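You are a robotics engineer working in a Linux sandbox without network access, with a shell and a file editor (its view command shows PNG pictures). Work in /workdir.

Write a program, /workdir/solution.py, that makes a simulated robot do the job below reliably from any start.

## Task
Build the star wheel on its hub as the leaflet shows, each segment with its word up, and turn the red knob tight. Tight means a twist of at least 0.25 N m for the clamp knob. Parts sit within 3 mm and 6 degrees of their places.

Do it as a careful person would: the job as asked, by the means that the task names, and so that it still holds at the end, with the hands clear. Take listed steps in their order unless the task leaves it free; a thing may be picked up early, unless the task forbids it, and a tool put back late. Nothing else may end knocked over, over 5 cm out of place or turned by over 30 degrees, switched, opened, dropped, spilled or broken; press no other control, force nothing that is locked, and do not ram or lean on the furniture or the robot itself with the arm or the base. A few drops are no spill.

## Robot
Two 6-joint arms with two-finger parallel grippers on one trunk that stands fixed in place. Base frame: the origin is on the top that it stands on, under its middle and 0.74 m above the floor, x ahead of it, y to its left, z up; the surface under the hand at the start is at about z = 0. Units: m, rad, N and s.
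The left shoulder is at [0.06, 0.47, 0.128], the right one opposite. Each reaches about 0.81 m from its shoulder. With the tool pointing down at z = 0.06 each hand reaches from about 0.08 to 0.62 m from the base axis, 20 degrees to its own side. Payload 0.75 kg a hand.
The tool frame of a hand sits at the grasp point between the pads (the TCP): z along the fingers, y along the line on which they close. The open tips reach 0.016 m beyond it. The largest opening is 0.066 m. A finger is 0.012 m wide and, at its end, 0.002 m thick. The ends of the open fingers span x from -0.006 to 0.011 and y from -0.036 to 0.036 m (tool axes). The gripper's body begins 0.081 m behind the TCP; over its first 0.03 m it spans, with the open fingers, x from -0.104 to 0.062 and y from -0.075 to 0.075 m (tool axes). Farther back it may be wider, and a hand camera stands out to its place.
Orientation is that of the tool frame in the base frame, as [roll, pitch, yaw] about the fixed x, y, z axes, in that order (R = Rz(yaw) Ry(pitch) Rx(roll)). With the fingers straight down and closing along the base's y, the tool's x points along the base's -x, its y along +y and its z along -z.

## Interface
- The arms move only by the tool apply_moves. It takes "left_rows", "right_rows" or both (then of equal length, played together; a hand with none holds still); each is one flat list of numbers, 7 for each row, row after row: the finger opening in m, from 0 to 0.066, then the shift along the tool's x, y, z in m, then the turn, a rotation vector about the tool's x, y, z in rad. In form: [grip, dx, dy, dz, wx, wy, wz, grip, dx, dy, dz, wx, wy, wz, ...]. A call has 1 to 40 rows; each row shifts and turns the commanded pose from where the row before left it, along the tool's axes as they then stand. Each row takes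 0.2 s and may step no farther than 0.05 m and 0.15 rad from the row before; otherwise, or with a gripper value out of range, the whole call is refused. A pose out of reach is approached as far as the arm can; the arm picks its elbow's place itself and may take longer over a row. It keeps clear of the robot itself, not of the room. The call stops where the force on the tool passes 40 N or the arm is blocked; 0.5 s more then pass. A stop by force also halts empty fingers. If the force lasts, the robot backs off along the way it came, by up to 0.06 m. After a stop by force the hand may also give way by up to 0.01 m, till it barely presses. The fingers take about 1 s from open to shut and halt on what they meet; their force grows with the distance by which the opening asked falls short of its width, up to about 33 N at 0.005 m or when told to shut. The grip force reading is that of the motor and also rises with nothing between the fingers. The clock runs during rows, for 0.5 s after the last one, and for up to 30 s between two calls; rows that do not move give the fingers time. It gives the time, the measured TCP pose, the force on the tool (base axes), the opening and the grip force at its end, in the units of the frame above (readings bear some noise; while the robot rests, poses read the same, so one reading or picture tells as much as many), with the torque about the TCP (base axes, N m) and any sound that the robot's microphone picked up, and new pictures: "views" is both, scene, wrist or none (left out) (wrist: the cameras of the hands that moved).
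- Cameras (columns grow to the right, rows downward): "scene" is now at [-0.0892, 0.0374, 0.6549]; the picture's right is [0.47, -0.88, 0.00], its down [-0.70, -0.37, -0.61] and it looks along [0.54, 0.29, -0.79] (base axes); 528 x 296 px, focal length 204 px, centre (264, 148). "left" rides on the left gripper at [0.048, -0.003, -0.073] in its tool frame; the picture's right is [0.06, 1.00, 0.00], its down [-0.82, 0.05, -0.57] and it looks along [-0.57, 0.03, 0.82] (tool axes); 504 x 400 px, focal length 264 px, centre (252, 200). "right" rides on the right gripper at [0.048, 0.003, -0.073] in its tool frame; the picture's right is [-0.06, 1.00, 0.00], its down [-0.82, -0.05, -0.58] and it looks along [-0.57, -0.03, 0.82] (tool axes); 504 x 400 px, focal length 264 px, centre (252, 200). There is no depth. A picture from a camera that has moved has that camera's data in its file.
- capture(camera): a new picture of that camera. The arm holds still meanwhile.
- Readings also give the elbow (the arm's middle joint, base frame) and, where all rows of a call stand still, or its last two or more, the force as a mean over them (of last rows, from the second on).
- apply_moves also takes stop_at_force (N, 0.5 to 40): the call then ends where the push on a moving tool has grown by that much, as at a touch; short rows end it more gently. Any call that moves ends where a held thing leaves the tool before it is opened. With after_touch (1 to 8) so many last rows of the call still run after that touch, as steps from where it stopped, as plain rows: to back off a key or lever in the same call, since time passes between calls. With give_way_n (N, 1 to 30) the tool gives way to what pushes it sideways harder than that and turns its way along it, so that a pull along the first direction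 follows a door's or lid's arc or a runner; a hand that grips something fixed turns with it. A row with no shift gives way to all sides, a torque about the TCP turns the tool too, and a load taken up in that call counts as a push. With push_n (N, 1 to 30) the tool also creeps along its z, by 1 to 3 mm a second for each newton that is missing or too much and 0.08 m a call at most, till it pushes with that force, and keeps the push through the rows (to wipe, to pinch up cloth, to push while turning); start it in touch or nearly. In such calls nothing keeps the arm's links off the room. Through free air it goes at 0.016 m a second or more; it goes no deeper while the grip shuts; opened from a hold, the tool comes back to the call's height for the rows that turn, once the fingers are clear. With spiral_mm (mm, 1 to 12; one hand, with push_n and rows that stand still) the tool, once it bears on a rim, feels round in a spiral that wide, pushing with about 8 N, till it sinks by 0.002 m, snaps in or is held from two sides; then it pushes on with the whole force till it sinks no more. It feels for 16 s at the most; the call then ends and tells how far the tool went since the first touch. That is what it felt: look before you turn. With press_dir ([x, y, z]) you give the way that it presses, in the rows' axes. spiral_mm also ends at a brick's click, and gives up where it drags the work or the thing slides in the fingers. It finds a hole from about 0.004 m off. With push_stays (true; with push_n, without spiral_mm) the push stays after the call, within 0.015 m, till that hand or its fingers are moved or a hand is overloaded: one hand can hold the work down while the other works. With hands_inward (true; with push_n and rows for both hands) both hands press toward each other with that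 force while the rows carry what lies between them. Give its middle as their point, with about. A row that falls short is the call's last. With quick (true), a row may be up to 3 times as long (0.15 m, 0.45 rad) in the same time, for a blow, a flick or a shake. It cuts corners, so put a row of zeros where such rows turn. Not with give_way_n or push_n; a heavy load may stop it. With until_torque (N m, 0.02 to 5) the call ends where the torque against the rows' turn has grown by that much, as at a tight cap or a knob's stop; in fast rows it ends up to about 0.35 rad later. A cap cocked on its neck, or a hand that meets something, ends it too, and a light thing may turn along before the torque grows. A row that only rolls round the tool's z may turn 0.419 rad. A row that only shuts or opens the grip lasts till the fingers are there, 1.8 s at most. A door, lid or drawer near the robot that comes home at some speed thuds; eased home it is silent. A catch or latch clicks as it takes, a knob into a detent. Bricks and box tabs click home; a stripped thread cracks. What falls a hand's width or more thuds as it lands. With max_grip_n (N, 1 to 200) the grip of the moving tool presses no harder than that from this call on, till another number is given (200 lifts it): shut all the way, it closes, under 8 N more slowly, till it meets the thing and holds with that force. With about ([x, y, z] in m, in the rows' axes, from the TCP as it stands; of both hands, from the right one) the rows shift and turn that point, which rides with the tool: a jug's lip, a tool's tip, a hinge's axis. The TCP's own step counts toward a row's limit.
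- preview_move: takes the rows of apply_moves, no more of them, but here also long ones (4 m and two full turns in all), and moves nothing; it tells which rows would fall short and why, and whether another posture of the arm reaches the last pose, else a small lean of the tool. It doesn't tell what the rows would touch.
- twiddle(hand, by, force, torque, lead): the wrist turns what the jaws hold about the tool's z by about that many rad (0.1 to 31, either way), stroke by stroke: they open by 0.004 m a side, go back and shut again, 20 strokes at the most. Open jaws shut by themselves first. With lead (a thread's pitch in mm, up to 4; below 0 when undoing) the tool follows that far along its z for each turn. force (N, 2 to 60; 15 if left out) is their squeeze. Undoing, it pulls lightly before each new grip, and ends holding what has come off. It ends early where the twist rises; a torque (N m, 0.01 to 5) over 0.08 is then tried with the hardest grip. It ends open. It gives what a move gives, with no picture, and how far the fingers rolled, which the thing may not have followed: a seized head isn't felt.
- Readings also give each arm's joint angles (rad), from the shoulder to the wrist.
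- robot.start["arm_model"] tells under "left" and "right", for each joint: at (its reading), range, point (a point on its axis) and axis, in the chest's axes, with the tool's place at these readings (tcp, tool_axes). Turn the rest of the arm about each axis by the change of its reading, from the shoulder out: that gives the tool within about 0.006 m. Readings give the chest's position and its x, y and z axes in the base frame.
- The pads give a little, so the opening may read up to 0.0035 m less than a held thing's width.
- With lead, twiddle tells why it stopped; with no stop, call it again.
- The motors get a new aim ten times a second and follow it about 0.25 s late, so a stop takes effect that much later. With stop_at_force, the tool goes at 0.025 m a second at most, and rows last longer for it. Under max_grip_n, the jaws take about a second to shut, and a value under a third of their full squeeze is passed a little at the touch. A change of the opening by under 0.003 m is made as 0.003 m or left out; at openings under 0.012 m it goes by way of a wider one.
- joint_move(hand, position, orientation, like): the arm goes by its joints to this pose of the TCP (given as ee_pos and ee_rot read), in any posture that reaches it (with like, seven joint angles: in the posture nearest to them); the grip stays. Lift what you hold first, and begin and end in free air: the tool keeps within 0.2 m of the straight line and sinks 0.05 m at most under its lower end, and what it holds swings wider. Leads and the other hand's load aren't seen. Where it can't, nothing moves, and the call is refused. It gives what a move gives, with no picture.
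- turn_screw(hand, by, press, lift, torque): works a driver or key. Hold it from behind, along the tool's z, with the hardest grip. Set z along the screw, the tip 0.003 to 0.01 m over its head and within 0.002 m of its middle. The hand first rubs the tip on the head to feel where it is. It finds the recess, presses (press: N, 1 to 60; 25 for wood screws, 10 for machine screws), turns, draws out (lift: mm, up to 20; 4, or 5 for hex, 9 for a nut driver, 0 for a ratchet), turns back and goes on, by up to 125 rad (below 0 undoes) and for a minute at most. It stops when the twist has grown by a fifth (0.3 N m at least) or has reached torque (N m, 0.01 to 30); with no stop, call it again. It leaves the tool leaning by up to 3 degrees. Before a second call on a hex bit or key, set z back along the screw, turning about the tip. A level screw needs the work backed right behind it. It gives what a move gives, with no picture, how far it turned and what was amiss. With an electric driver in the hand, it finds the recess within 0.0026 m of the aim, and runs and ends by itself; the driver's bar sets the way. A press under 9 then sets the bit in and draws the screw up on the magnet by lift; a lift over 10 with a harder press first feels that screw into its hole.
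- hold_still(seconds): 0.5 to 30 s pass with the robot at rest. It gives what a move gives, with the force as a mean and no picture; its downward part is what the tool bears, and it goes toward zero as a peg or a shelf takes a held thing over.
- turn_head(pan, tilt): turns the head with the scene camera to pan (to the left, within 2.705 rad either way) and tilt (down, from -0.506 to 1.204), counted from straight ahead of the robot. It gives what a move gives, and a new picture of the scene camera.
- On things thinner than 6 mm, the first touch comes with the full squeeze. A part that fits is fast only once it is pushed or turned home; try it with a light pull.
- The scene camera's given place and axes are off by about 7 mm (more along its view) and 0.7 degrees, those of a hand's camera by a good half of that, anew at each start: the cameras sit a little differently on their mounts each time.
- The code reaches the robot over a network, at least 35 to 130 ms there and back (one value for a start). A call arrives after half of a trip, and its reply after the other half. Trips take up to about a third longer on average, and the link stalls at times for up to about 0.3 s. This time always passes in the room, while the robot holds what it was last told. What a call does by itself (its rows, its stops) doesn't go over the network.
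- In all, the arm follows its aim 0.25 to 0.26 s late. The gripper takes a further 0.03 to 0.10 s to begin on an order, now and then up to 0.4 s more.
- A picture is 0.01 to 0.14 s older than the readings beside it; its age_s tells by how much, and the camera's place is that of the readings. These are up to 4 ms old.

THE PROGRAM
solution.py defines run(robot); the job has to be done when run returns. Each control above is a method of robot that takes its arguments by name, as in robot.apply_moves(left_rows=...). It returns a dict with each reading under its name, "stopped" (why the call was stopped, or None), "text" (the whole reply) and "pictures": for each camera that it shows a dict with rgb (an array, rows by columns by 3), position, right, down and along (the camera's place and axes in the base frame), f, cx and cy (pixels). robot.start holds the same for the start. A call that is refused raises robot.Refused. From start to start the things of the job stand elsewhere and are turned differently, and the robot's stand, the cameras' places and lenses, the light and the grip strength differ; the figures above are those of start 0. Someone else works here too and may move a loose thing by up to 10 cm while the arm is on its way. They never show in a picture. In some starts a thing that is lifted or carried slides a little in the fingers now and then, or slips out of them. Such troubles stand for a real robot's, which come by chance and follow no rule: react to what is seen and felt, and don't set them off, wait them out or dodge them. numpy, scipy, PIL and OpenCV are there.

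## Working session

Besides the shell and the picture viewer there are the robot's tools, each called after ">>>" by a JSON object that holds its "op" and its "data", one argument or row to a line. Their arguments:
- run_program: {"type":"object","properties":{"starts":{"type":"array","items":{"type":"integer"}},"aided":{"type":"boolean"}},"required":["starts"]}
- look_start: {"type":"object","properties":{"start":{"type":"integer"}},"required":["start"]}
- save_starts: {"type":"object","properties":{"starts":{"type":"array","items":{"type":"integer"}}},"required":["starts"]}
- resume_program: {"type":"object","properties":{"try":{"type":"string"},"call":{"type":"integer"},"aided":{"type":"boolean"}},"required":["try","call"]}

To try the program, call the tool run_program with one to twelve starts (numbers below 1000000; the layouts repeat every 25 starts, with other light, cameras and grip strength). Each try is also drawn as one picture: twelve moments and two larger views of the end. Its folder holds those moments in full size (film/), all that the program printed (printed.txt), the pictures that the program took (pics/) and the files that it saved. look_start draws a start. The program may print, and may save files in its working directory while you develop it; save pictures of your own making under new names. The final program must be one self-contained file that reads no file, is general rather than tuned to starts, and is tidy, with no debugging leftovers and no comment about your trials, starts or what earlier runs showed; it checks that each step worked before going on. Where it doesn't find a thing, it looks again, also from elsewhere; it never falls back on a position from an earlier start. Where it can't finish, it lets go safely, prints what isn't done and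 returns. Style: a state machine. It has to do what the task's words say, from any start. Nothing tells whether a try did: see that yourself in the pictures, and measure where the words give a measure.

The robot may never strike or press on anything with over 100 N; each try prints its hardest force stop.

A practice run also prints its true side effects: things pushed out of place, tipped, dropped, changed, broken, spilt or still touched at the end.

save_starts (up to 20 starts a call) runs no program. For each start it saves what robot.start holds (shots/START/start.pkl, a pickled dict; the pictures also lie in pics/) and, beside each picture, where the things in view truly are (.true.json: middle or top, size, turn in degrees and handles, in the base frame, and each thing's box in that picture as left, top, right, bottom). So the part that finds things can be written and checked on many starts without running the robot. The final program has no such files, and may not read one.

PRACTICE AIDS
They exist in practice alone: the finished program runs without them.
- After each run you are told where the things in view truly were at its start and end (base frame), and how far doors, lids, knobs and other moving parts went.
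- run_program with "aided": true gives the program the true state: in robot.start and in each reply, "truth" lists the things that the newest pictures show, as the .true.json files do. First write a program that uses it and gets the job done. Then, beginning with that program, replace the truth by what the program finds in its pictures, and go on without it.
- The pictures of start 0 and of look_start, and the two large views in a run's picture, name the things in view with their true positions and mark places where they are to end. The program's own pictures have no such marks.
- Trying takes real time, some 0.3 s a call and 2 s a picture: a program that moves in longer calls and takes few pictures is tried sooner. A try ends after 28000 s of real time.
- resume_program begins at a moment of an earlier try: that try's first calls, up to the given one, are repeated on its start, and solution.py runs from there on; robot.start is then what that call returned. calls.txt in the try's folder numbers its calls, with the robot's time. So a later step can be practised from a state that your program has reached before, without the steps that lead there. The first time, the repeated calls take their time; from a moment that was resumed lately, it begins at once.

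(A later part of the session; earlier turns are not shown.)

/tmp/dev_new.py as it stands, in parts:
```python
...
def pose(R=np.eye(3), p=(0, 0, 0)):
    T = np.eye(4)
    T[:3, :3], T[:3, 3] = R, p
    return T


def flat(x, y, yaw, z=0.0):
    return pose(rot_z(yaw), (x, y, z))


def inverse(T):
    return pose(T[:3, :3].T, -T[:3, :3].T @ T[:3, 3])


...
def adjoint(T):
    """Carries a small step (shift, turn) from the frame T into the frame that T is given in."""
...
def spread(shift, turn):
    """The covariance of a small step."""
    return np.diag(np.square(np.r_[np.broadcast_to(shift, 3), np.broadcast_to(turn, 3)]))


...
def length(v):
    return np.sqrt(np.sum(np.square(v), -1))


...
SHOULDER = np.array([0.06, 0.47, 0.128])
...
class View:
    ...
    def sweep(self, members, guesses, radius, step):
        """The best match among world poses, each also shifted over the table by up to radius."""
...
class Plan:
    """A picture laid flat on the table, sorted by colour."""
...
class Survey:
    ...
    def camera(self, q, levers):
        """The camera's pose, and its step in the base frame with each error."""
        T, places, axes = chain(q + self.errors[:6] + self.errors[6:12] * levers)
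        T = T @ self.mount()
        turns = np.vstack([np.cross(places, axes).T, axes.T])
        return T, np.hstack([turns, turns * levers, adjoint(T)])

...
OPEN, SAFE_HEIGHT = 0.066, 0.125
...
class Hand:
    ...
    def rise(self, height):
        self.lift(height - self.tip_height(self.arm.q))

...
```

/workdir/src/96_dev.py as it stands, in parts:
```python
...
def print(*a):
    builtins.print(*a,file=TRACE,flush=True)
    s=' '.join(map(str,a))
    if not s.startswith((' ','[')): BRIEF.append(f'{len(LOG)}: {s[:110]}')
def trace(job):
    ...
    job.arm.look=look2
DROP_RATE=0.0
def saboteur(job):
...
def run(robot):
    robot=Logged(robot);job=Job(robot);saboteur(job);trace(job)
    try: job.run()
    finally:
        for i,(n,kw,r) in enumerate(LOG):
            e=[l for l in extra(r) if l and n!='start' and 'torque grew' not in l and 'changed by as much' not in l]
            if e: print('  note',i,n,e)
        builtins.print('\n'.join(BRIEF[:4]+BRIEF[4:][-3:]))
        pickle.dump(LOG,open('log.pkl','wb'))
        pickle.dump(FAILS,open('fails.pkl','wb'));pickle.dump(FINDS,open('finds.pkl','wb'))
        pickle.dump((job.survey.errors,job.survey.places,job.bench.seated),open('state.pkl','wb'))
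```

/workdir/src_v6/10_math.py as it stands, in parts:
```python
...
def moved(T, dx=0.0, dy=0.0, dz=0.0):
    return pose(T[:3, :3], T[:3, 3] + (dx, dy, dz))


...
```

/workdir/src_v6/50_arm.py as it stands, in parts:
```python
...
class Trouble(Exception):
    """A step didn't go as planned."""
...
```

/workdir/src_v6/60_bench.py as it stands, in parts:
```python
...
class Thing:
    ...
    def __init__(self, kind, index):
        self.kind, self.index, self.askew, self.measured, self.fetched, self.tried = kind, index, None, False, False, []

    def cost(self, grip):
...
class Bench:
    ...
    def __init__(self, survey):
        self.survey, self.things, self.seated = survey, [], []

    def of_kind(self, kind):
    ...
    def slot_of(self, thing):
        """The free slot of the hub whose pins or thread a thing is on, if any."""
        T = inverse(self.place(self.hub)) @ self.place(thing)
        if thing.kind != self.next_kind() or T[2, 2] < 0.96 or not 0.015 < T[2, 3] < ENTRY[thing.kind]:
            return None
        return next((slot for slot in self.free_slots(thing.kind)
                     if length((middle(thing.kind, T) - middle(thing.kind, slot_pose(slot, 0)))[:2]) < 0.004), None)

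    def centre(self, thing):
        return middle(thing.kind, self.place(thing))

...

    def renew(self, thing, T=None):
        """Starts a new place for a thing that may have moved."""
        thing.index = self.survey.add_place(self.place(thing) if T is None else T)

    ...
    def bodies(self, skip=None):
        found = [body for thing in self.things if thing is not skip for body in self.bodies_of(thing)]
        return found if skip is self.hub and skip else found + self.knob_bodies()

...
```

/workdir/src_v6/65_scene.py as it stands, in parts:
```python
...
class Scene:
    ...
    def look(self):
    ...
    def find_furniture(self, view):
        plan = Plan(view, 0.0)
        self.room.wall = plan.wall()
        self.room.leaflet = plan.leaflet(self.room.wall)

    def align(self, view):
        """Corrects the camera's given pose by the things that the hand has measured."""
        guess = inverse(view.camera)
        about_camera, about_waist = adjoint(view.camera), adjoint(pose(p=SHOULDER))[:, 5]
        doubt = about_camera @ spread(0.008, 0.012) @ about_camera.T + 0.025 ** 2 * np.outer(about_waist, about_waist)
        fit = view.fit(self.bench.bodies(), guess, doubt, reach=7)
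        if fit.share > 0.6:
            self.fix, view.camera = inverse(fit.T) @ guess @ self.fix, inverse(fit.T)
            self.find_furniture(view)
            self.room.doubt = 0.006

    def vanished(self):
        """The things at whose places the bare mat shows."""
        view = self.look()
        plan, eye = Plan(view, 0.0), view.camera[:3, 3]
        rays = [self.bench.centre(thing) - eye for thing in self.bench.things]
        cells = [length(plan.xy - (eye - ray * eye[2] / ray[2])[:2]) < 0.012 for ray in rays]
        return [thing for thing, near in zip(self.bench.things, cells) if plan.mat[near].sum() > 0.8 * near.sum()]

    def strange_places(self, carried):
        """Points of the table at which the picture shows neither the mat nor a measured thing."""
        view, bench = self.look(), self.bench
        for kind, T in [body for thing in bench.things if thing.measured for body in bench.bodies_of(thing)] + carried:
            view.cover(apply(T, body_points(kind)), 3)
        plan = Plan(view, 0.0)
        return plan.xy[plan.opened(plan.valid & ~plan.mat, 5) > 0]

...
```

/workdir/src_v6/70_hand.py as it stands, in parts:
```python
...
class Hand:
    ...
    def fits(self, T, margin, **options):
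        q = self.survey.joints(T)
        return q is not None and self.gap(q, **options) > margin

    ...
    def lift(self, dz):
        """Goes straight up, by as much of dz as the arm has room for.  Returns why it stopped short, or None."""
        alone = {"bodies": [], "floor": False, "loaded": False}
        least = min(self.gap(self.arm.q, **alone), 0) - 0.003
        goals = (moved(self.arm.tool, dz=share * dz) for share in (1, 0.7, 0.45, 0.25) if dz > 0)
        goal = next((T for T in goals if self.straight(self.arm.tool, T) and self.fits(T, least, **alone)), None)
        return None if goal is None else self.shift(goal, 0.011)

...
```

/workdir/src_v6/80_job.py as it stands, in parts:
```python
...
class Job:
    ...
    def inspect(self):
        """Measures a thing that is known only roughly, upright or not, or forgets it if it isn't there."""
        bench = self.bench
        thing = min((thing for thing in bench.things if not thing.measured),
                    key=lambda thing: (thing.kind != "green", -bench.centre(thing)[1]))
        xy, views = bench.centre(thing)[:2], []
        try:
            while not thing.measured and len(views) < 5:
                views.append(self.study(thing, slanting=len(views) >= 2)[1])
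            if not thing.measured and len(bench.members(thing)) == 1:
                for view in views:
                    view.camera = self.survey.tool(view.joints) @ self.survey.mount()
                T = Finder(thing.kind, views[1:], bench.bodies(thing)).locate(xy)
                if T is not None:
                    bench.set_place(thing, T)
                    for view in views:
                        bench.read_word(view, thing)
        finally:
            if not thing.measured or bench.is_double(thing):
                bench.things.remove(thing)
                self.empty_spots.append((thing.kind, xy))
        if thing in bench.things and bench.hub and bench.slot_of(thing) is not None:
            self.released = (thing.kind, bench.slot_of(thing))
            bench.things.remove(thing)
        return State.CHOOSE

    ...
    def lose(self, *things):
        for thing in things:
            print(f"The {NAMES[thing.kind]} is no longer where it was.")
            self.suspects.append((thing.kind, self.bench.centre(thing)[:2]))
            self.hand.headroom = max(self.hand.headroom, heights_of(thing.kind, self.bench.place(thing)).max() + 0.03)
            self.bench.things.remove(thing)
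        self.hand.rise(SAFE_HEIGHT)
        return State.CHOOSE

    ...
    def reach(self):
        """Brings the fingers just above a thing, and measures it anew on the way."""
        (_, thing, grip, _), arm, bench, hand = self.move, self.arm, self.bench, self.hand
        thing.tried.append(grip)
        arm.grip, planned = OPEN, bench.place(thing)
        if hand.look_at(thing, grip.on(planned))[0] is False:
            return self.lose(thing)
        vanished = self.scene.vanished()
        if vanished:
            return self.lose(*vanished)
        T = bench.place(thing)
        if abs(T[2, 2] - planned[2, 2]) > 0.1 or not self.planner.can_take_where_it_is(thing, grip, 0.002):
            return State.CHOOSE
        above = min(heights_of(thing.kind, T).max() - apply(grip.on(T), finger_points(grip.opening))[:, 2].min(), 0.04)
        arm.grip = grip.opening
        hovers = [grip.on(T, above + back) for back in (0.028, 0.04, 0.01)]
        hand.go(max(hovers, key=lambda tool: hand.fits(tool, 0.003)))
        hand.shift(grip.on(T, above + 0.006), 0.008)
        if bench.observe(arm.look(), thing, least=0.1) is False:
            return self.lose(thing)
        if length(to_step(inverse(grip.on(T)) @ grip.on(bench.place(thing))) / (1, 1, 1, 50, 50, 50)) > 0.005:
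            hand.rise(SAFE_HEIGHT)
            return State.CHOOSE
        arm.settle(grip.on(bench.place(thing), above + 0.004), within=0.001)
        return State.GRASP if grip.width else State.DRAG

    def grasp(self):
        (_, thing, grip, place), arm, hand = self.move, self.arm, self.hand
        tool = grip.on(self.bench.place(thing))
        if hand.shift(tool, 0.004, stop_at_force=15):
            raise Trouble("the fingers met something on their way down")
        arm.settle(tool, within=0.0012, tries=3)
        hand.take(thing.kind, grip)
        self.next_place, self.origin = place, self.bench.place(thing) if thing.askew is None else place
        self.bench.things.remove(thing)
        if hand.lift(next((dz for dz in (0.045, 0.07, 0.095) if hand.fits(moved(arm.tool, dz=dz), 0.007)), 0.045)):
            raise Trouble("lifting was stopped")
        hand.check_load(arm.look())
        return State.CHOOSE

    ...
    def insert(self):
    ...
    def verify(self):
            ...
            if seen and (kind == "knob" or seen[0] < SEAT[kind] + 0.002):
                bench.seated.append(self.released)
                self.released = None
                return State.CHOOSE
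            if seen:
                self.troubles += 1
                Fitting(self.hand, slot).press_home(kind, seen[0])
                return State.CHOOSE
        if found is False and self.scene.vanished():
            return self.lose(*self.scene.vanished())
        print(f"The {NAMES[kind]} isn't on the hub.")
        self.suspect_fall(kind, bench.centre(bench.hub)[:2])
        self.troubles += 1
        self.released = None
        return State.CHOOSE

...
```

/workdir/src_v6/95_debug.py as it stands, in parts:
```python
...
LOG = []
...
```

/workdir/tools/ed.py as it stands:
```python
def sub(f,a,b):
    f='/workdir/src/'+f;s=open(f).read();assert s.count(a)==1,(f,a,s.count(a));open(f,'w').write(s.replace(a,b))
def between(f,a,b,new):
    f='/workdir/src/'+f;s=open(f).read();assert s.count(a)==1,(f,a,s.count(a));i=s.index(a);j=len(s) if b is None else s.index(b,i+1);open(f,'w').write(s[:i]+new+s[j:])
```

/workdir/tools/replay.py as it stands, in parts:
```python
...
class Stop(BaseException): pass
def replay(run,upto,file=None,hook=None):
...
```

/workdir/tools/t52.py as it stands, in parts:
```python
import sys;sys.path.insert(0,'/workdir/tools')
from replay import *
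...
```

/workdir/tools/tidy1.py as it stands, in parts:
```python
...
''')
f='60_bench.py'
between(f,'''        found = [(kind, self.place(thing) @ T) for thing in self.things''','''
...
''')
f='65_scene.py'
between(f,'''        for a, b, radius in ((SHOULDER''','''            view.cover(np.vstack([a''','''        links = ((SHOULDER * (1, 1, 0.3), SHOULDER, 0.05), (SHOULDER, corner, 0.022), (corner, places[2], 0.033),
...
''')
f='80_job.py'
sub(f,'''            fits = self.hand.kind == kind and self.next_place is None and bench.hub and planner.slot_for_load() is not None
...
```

View /workdir/view/a.png

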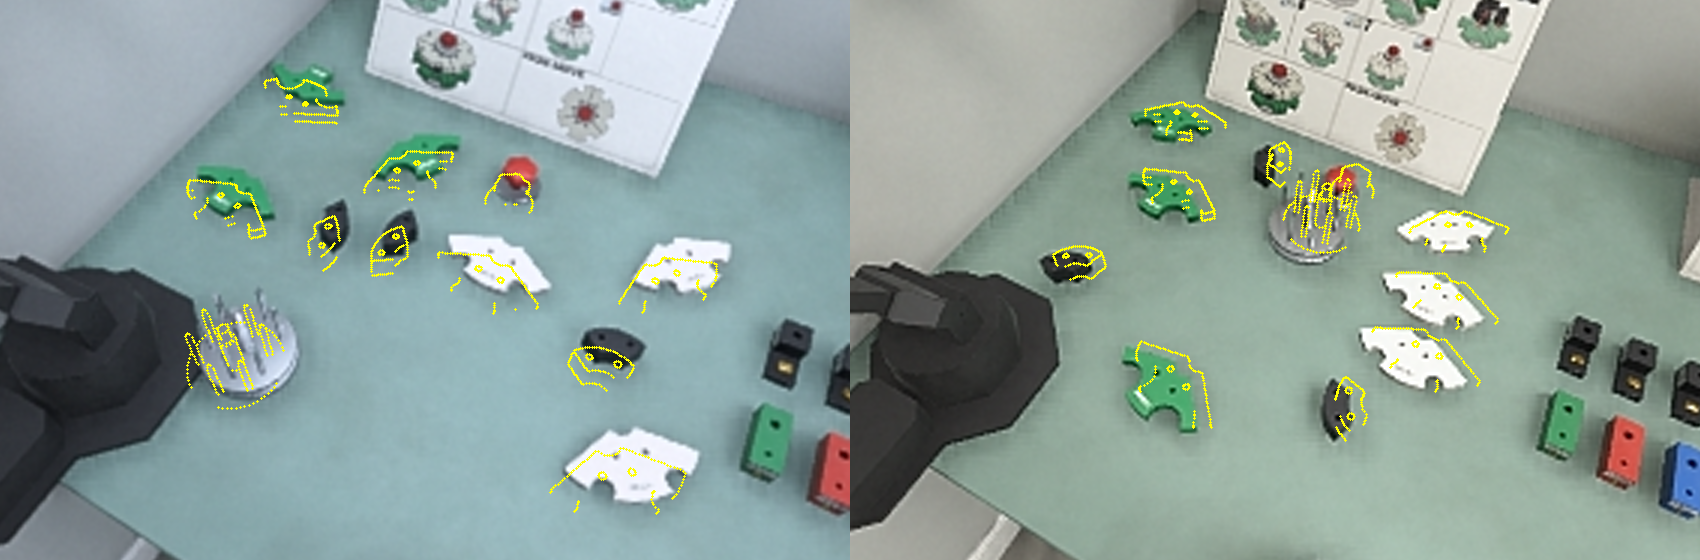

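```bash
cd /workdir && sed -i '/^Job.MOST_STEPS=40/d' src/96_dev.py && python3 - <<'EOF'
import sys;sys.path.insert(0,'/workdir/tools')
from ed import *
f='65_scene.py'
between(f,'''        guess = inverse(view.camera)
''','''            self.find_furniture(view)''','''        bodies, pivot = self.bench.bodies(), pose(p=self.bench.centre(self.bench.hub))
        turned = [pivot @ flat(0, 0, yaw) @ inverse(pivot) for yaw in np.linspace(-0.08, 0.08, 9)]
        guess = inverse(view.camera) @ view.sweep(bodies, turned, 0.05, 0.003)[1]
        about_camera, about_waist = adjoint(inverse(guess)), adjoint(pose(p=SHOULDER))[:, 5]
        doubt = about_camera @ spread(0.008, 0.012) @ about_camera.T + 0.025 ** 2 * np.outer(about_waist, about_waist)
        fit = view.fit(bodies, guess, doubt, reach=7)
        if fit.share > 0.6:
            self.fix, view.camera = inverse(view.camera @ fit.T) @ self.fix, inverse(fit.T)
''')
between(f,'''        """The things at whose places the bare mat shows."""''','''
    def strange_places''','''        """The things at whose places the bare mat shows, but for those that have been overlooked before."""
        view, things = self.look(), [thing for thing in self.bench.things if not thing.overlooked]
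        plan, eye = Plan(view, 0.0), view.camera[:3, 3]
        rays = [self.bench.centre(thing) - eye for thing in things]
        cells = [length(plan.xy - (eye - ray * eye[2] / ray[2])[:2]) < 0.012 for ray in rays]
        return [thing for thing, near in zip(things, cells) if plan.mat[near].sum() > 0.8 * near.sum()]
''')
f='60_bench.py'
sub(f,'''        self.kind, self.index, self.askew, self.measured, self.fetched, self.tried = kind, index, None, False, False, []
''','''        self.kind, self.index, self.askew, self.tried = kind, index, None, []
        self.measured = self.fetched = self.overlooked = False
''')
sub(f,'''        self.survey, self.things, self.seated = survey, [], []
''','''        self.survey, self.things, self.seated, self.lost = survey, [], [], []
''')
sub(f,'''    def renew(self, thing, T=None):''','''    def lose(self, thing):
        self.things.remove(thing)
        self.lost.append(thing)

    def recognise(self, thing):
        """A thing that turns up where one was lost has only been overlooked, and keeps what was tried on it."""
        for lost in self.lost:
            if lost.kind == thing.kind and length(self.centre(lost) - self.centre(thing)) < 0.008:
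                thing.overlooked, thing.tried = True, lost.tried

    def renew(self, thing, T=None):''')
f='80_job.py'
sub(f,'''            self.bench.things.remove(thing)
        self.hand.rise(SAFE_HEIGHT)''','''            self.bench.lose(thing)
        self.hand.rise(SAFE_HEIGHT)''')
sub(f,'''        if thing in bench.things and bench.hub and bench.slot_of''','''        bench.recognise(thing)
        if thing in bench.things and bench.hub and bench.slot_of''')
EOF
./mk.sh && cp solution.py /tmp/dev_new.py && cat > tools/t53.py <<'EOF'
import sys,io,contextlib,time;sys.path.insert(0,'/workdir/tools')
from replay import *
from multiprocessing import Pool
def one(run):
    res=[]
    def hook(G,job):
        al=job.scene.align
        def a(view):
            cam=view.camera.copy();f=view.fit;info=[]
            def ff(*x,**k):
                r=f(*x,**k);info.append((r.hits,r.count,round(float(r.share),2)));return r
            view.fit=ff;t=time.time();al(view);t=time.time()-t
            p=np.array([[.2,.0,0],[.5,.45,0]]);d=G['apply'](view.camera@G['inverse'](cam),p)-p
            plan,eye=G['Plan'](view,0.0),view.camera[:3,3];m=[]
            for th in job.bench.things:
                ray=job.bench.centre(th)-eye;near=G['length'](plan.xy-(eye-ray*eye[2]/ray[2])[:2])<0.012;m.append((round(float(plan.mat[near].mean()),2),th.kind))
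            res.append((info,(d*1000).round().astype(int).tolist(),max(m),round(t,1)));raise Stop()
        job.scene.align=a
    with contextlib.redirect_stdout(io.StringIO()): replay(run,120,file='/tmp/dev_new.py',hook=hook)
    return run,res
runs=[os.path.basename(d) for p in sys.argv[1:] for d in sorted(glob.glob(f'/workdir/runs/{p}_*'))]
with Pool(2) as P:
    for r in P.imap(one,runs): print(*r)
EOF
OMP_NUM_THREADS=1 OPENBLAS_NUM_THREADS=1 python3 tools/t53.py 033 031 030 029 027
```

```text
2508 solution.py
033_start5004 [([(1231, 1293, 0.95)], [[-19, 4, -13], [-18, 3, -16]], (0.0, 'white'), 1.6)]
033_start5009 [([(1165, 1226, 0.95)], [[6, -12, 1], [14, -17, 3]], (0.02, 'hub'), 1.7)]
031_start1111 [([(1180, 1251, 0.94)], [[-18, -3, -7], [-11, -8, -7]], (0.02, 'spacer'), 1.5)]
031_start1118 [([(1244, 1285, 0.97)], [[21, -15, -6], [23, -16, -8]], (0.02, 'hub'), 2.1)]
030_start1000 [([(1181, 1249, 0.95)], [[-2, 1, 1], [-6, 4, 1]], (0.33, 'hub'), 2.0)]
030_start1003 [([(1223, 1271, 0.96)], [[1, -2, 4], [1, -2, 5]], (0.0, 'white'), 1.8)]
030_start1005 [([(1194, 1271, 0.94)], [[-2, 7, -10], [-2, 7, -14]], (0.0, 'white'), 2.3)]
030_start1007 [([(1218, 1252, 0.97)], [[-20, -13, -7], [-6, -23, -8]], (0.02, 'hub'), 1.5)]
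030_start1008 [([(1171, 1220, 0.96)], [[7, -6, -4], [13, -10, -2]], (0.3, 'hub'), 1.6)]
030_start1010 [([(1254, 1296, 0.97)], [[-14, -1, -9], [-13, -1, -8]], (0.06, 'hub'), 1.3)]
030_start1012 [([(1200, 1238, 0.97)], [[-13, -6, 1], [-2, -13, 1]], (0.28, 'hub'), 1.5)]
030_start1016 [([(1204, 1248, 0.96)], [[8, 4, -4], [-3, 11, -8]], (0.0, 'white'), 1.1)]
030_start1017 [([(1255, 1294, 0.97)], [[9, -6, -9], [5, -3, -15]], (0.02, 'hub'), 1.3)]
030_start1019 [([(1212, 1239, 0.98)], [[-18, -5, 10], [-10, -11, 11]], (0.0, 'white'), 1.6)]
030_start1020 [([(1242, 1308, 0.95)], [[23, -3, -1], [18, 0, 2]], (0.0, 'white'), 1.5)]
030_start1023 [([(1155, 1218, 0.95)], [[-6, 11, -9], [1, 7, -8]], (0.2, 'white'), 2.1)]
029_start2 [([(1188, 1254, 0.95)], [[-5, -2, 7], [-7, 0, 7]], (0.0, 'white'), 1.2)]
029_start214 [([(1134, 1207, 0.94)], [[-12, 8, -7], [-6, 4, -2]], (0.0, 'white'), 1.9)]
029_start305 [([(1224, 1266, 0.97)], [[-2, -6, -1], [0, -8, -5]], (0.06, 'hub'), 1.1)]
029_start311 [([(1195, 1248, 0.96)], [[-5, 10, -4], [0, 7, 1]], (0.0, 'white'), 1.2)]
027_start101 [([(1071, 1216, 0.88)], [[-20, 6, -1], [-9, -1, 3]], (1.0, 'knob'), 1.2)]
027_start106 [([(1231, 1280, 0.96)], [[-9, 2, -8], [-13, 5, -11]], (0.0, 'white'), 1.2)]
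027_start113 [([(1206, 1270, 0.95)], [[3, -10, -6], [7, -12, -6]], (0.27, 'hub'), 0.9)]
027_start115 [([(1279, 1306, 0.98)], [[20, 8, -15], [23, 6, -10]], (0.22, 'hub'), 1.2)]
027_start124 [([(1159, 1257, 0.92)], [[14, -10, 9], [9, -6, 8]], (0.0, 'white'), 0.9)]
027_start4 [([(1227, 1287, 0.95)], [[-15, -2, -3], [-14, -3, -3]], (0.0, 'white'), 0.8)]
```

```bash
cd /workdir && python3 - <<'EOF'
import sys;sys.path.insert(0,'/workdir/tools')
from ed import *
f='65_scene.py'
sub(f,'''        """The things at whose places the bare mat shows, but for those that have been overlooked before."""
        view, things = self.look(), [thing for thing in self.bench.things if not thing.overlooked]
''','''        """The things at whose places the bare mat shows."""
        view, things = self.look(), self.bench.things
''')
f='80_job.py'
sub(f,'''        vanished = self.scene.vanished()
        if vanished:''','''        vanished = [other for other in self.scene.vanished() if not other.overlooked]
        if vanished:''')
sub(f,'''        bench.recognise(thing)
        if thing in bench.things and bench.hub and bench.slot_of(thing) is not None:
            self.released = (thing.kind, bench.slot_of(thing))
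            bench.things.remove(thing)
''','''        if thing in bench.things:
            bench.recognise(thing)
            if bench.hub and bench.slot_of(thing) is not None:
                self.released = (thing.kind, bench.slot_of(thing))
                bench.things.remove(thing)
''')
sub(f,'''        if found is False and self.scene.vanished():
            return self.lose(*self.scene.vanished())
''','''        vanished = self.scene.vanished() if found is False else []
        if vanished:
            return self.lose(*vanished)
''')
sub(f,'''        if hand.lift(next((dz for dz in (0.045, 0.07, 0.095) if hand.fits(moved(arm.tool, dz=dz), 0.007)), 0.045)):
            raise Trouble("lifting was stopped")
''','''        stop = hand.lift(next((dz for dz in (0.045, 0.07, 0.095) if hand.fits(moved(arm.tool, dz=dz), 0.007)), 0.045))
        if stop:
            raise Trouble(f"lifting ended early: {stop}")
''')
f='96_dev.py'
sub(f,'''DROP_RATE=0.0''','''HEALTH=collections.Counter()
def health(job):
    def wrap(owner,name,after):
        f=getattr(owner,name)
        def g(*a,**k):
            r=f(*a,**k);after(r,*a,**k);return r
        setattr(owner,name,g)
    def count(key,cond=True):
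        if cond: HEALTH[key]+=1;print('    health',key,len(LOG)-1)
    wrap(Fitting,'enter',lambda r,s,o: count('reenter-'+s.kind,not r))
    wrap(Fitting,'press_home',lambda r,s,k,z: count('press'))
    wrap(Scene,'align',lambda r,s,v: (count('unaligned',s.room.doubt>0.01),count('noleaflet',s.room.leaflet is None)))
    wrap(Bench,'recognise',lambda r,s,t: count('overlooked-'+t.kind,t.overlooked))
    wrap(Bench,'height_on_hub',lambda r,s,v,k,sl: (count('unseen-'+k,r is None),print('    seen',k,r)))
    wrap(Finder,'locate',lambda r,s,xy: count('finder-'+s.kind+('' if r is not None else '-none')))
    wrap(Hand,'shift',lambda r,s,*a,**k: count('stop',bool(r) and 'left the tool' not in r))
    wrap(Arm,'twist',lambda r,s: print('    twist',round(r,2),s.force))
    wrap(Arm,'settle',lambda r,s,*a,**k: count('unsettled',not r and 'tries' not in k))
    wrap(Bench,'is_double',lambda r,s,t: count('double',r))
DROP_RATE=0.0''')
sub(f,'''saboteur(job);trace(job)''','''saboteur(job);trace(job);health(job)''')
sub(f,'''        builtins.print('\\n'.join(BRIEF[:4]+BRIEF[4:][-3:]))''','''        builtins.print('\\n'.join(BRIEF[:4]+BRIEF[4:][-3:]),dict(HEALTH,nofit=len(FAILS),empty=len(job.empty_spots)))''')
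sub(f,'''s[:110]''','''s[:95]''')
EOF
./mk.sh; awk 'length>120 {print FILENAME":"FNR": "$0}' src/[1-8]*.py
```

```text
2530 solution.py
```

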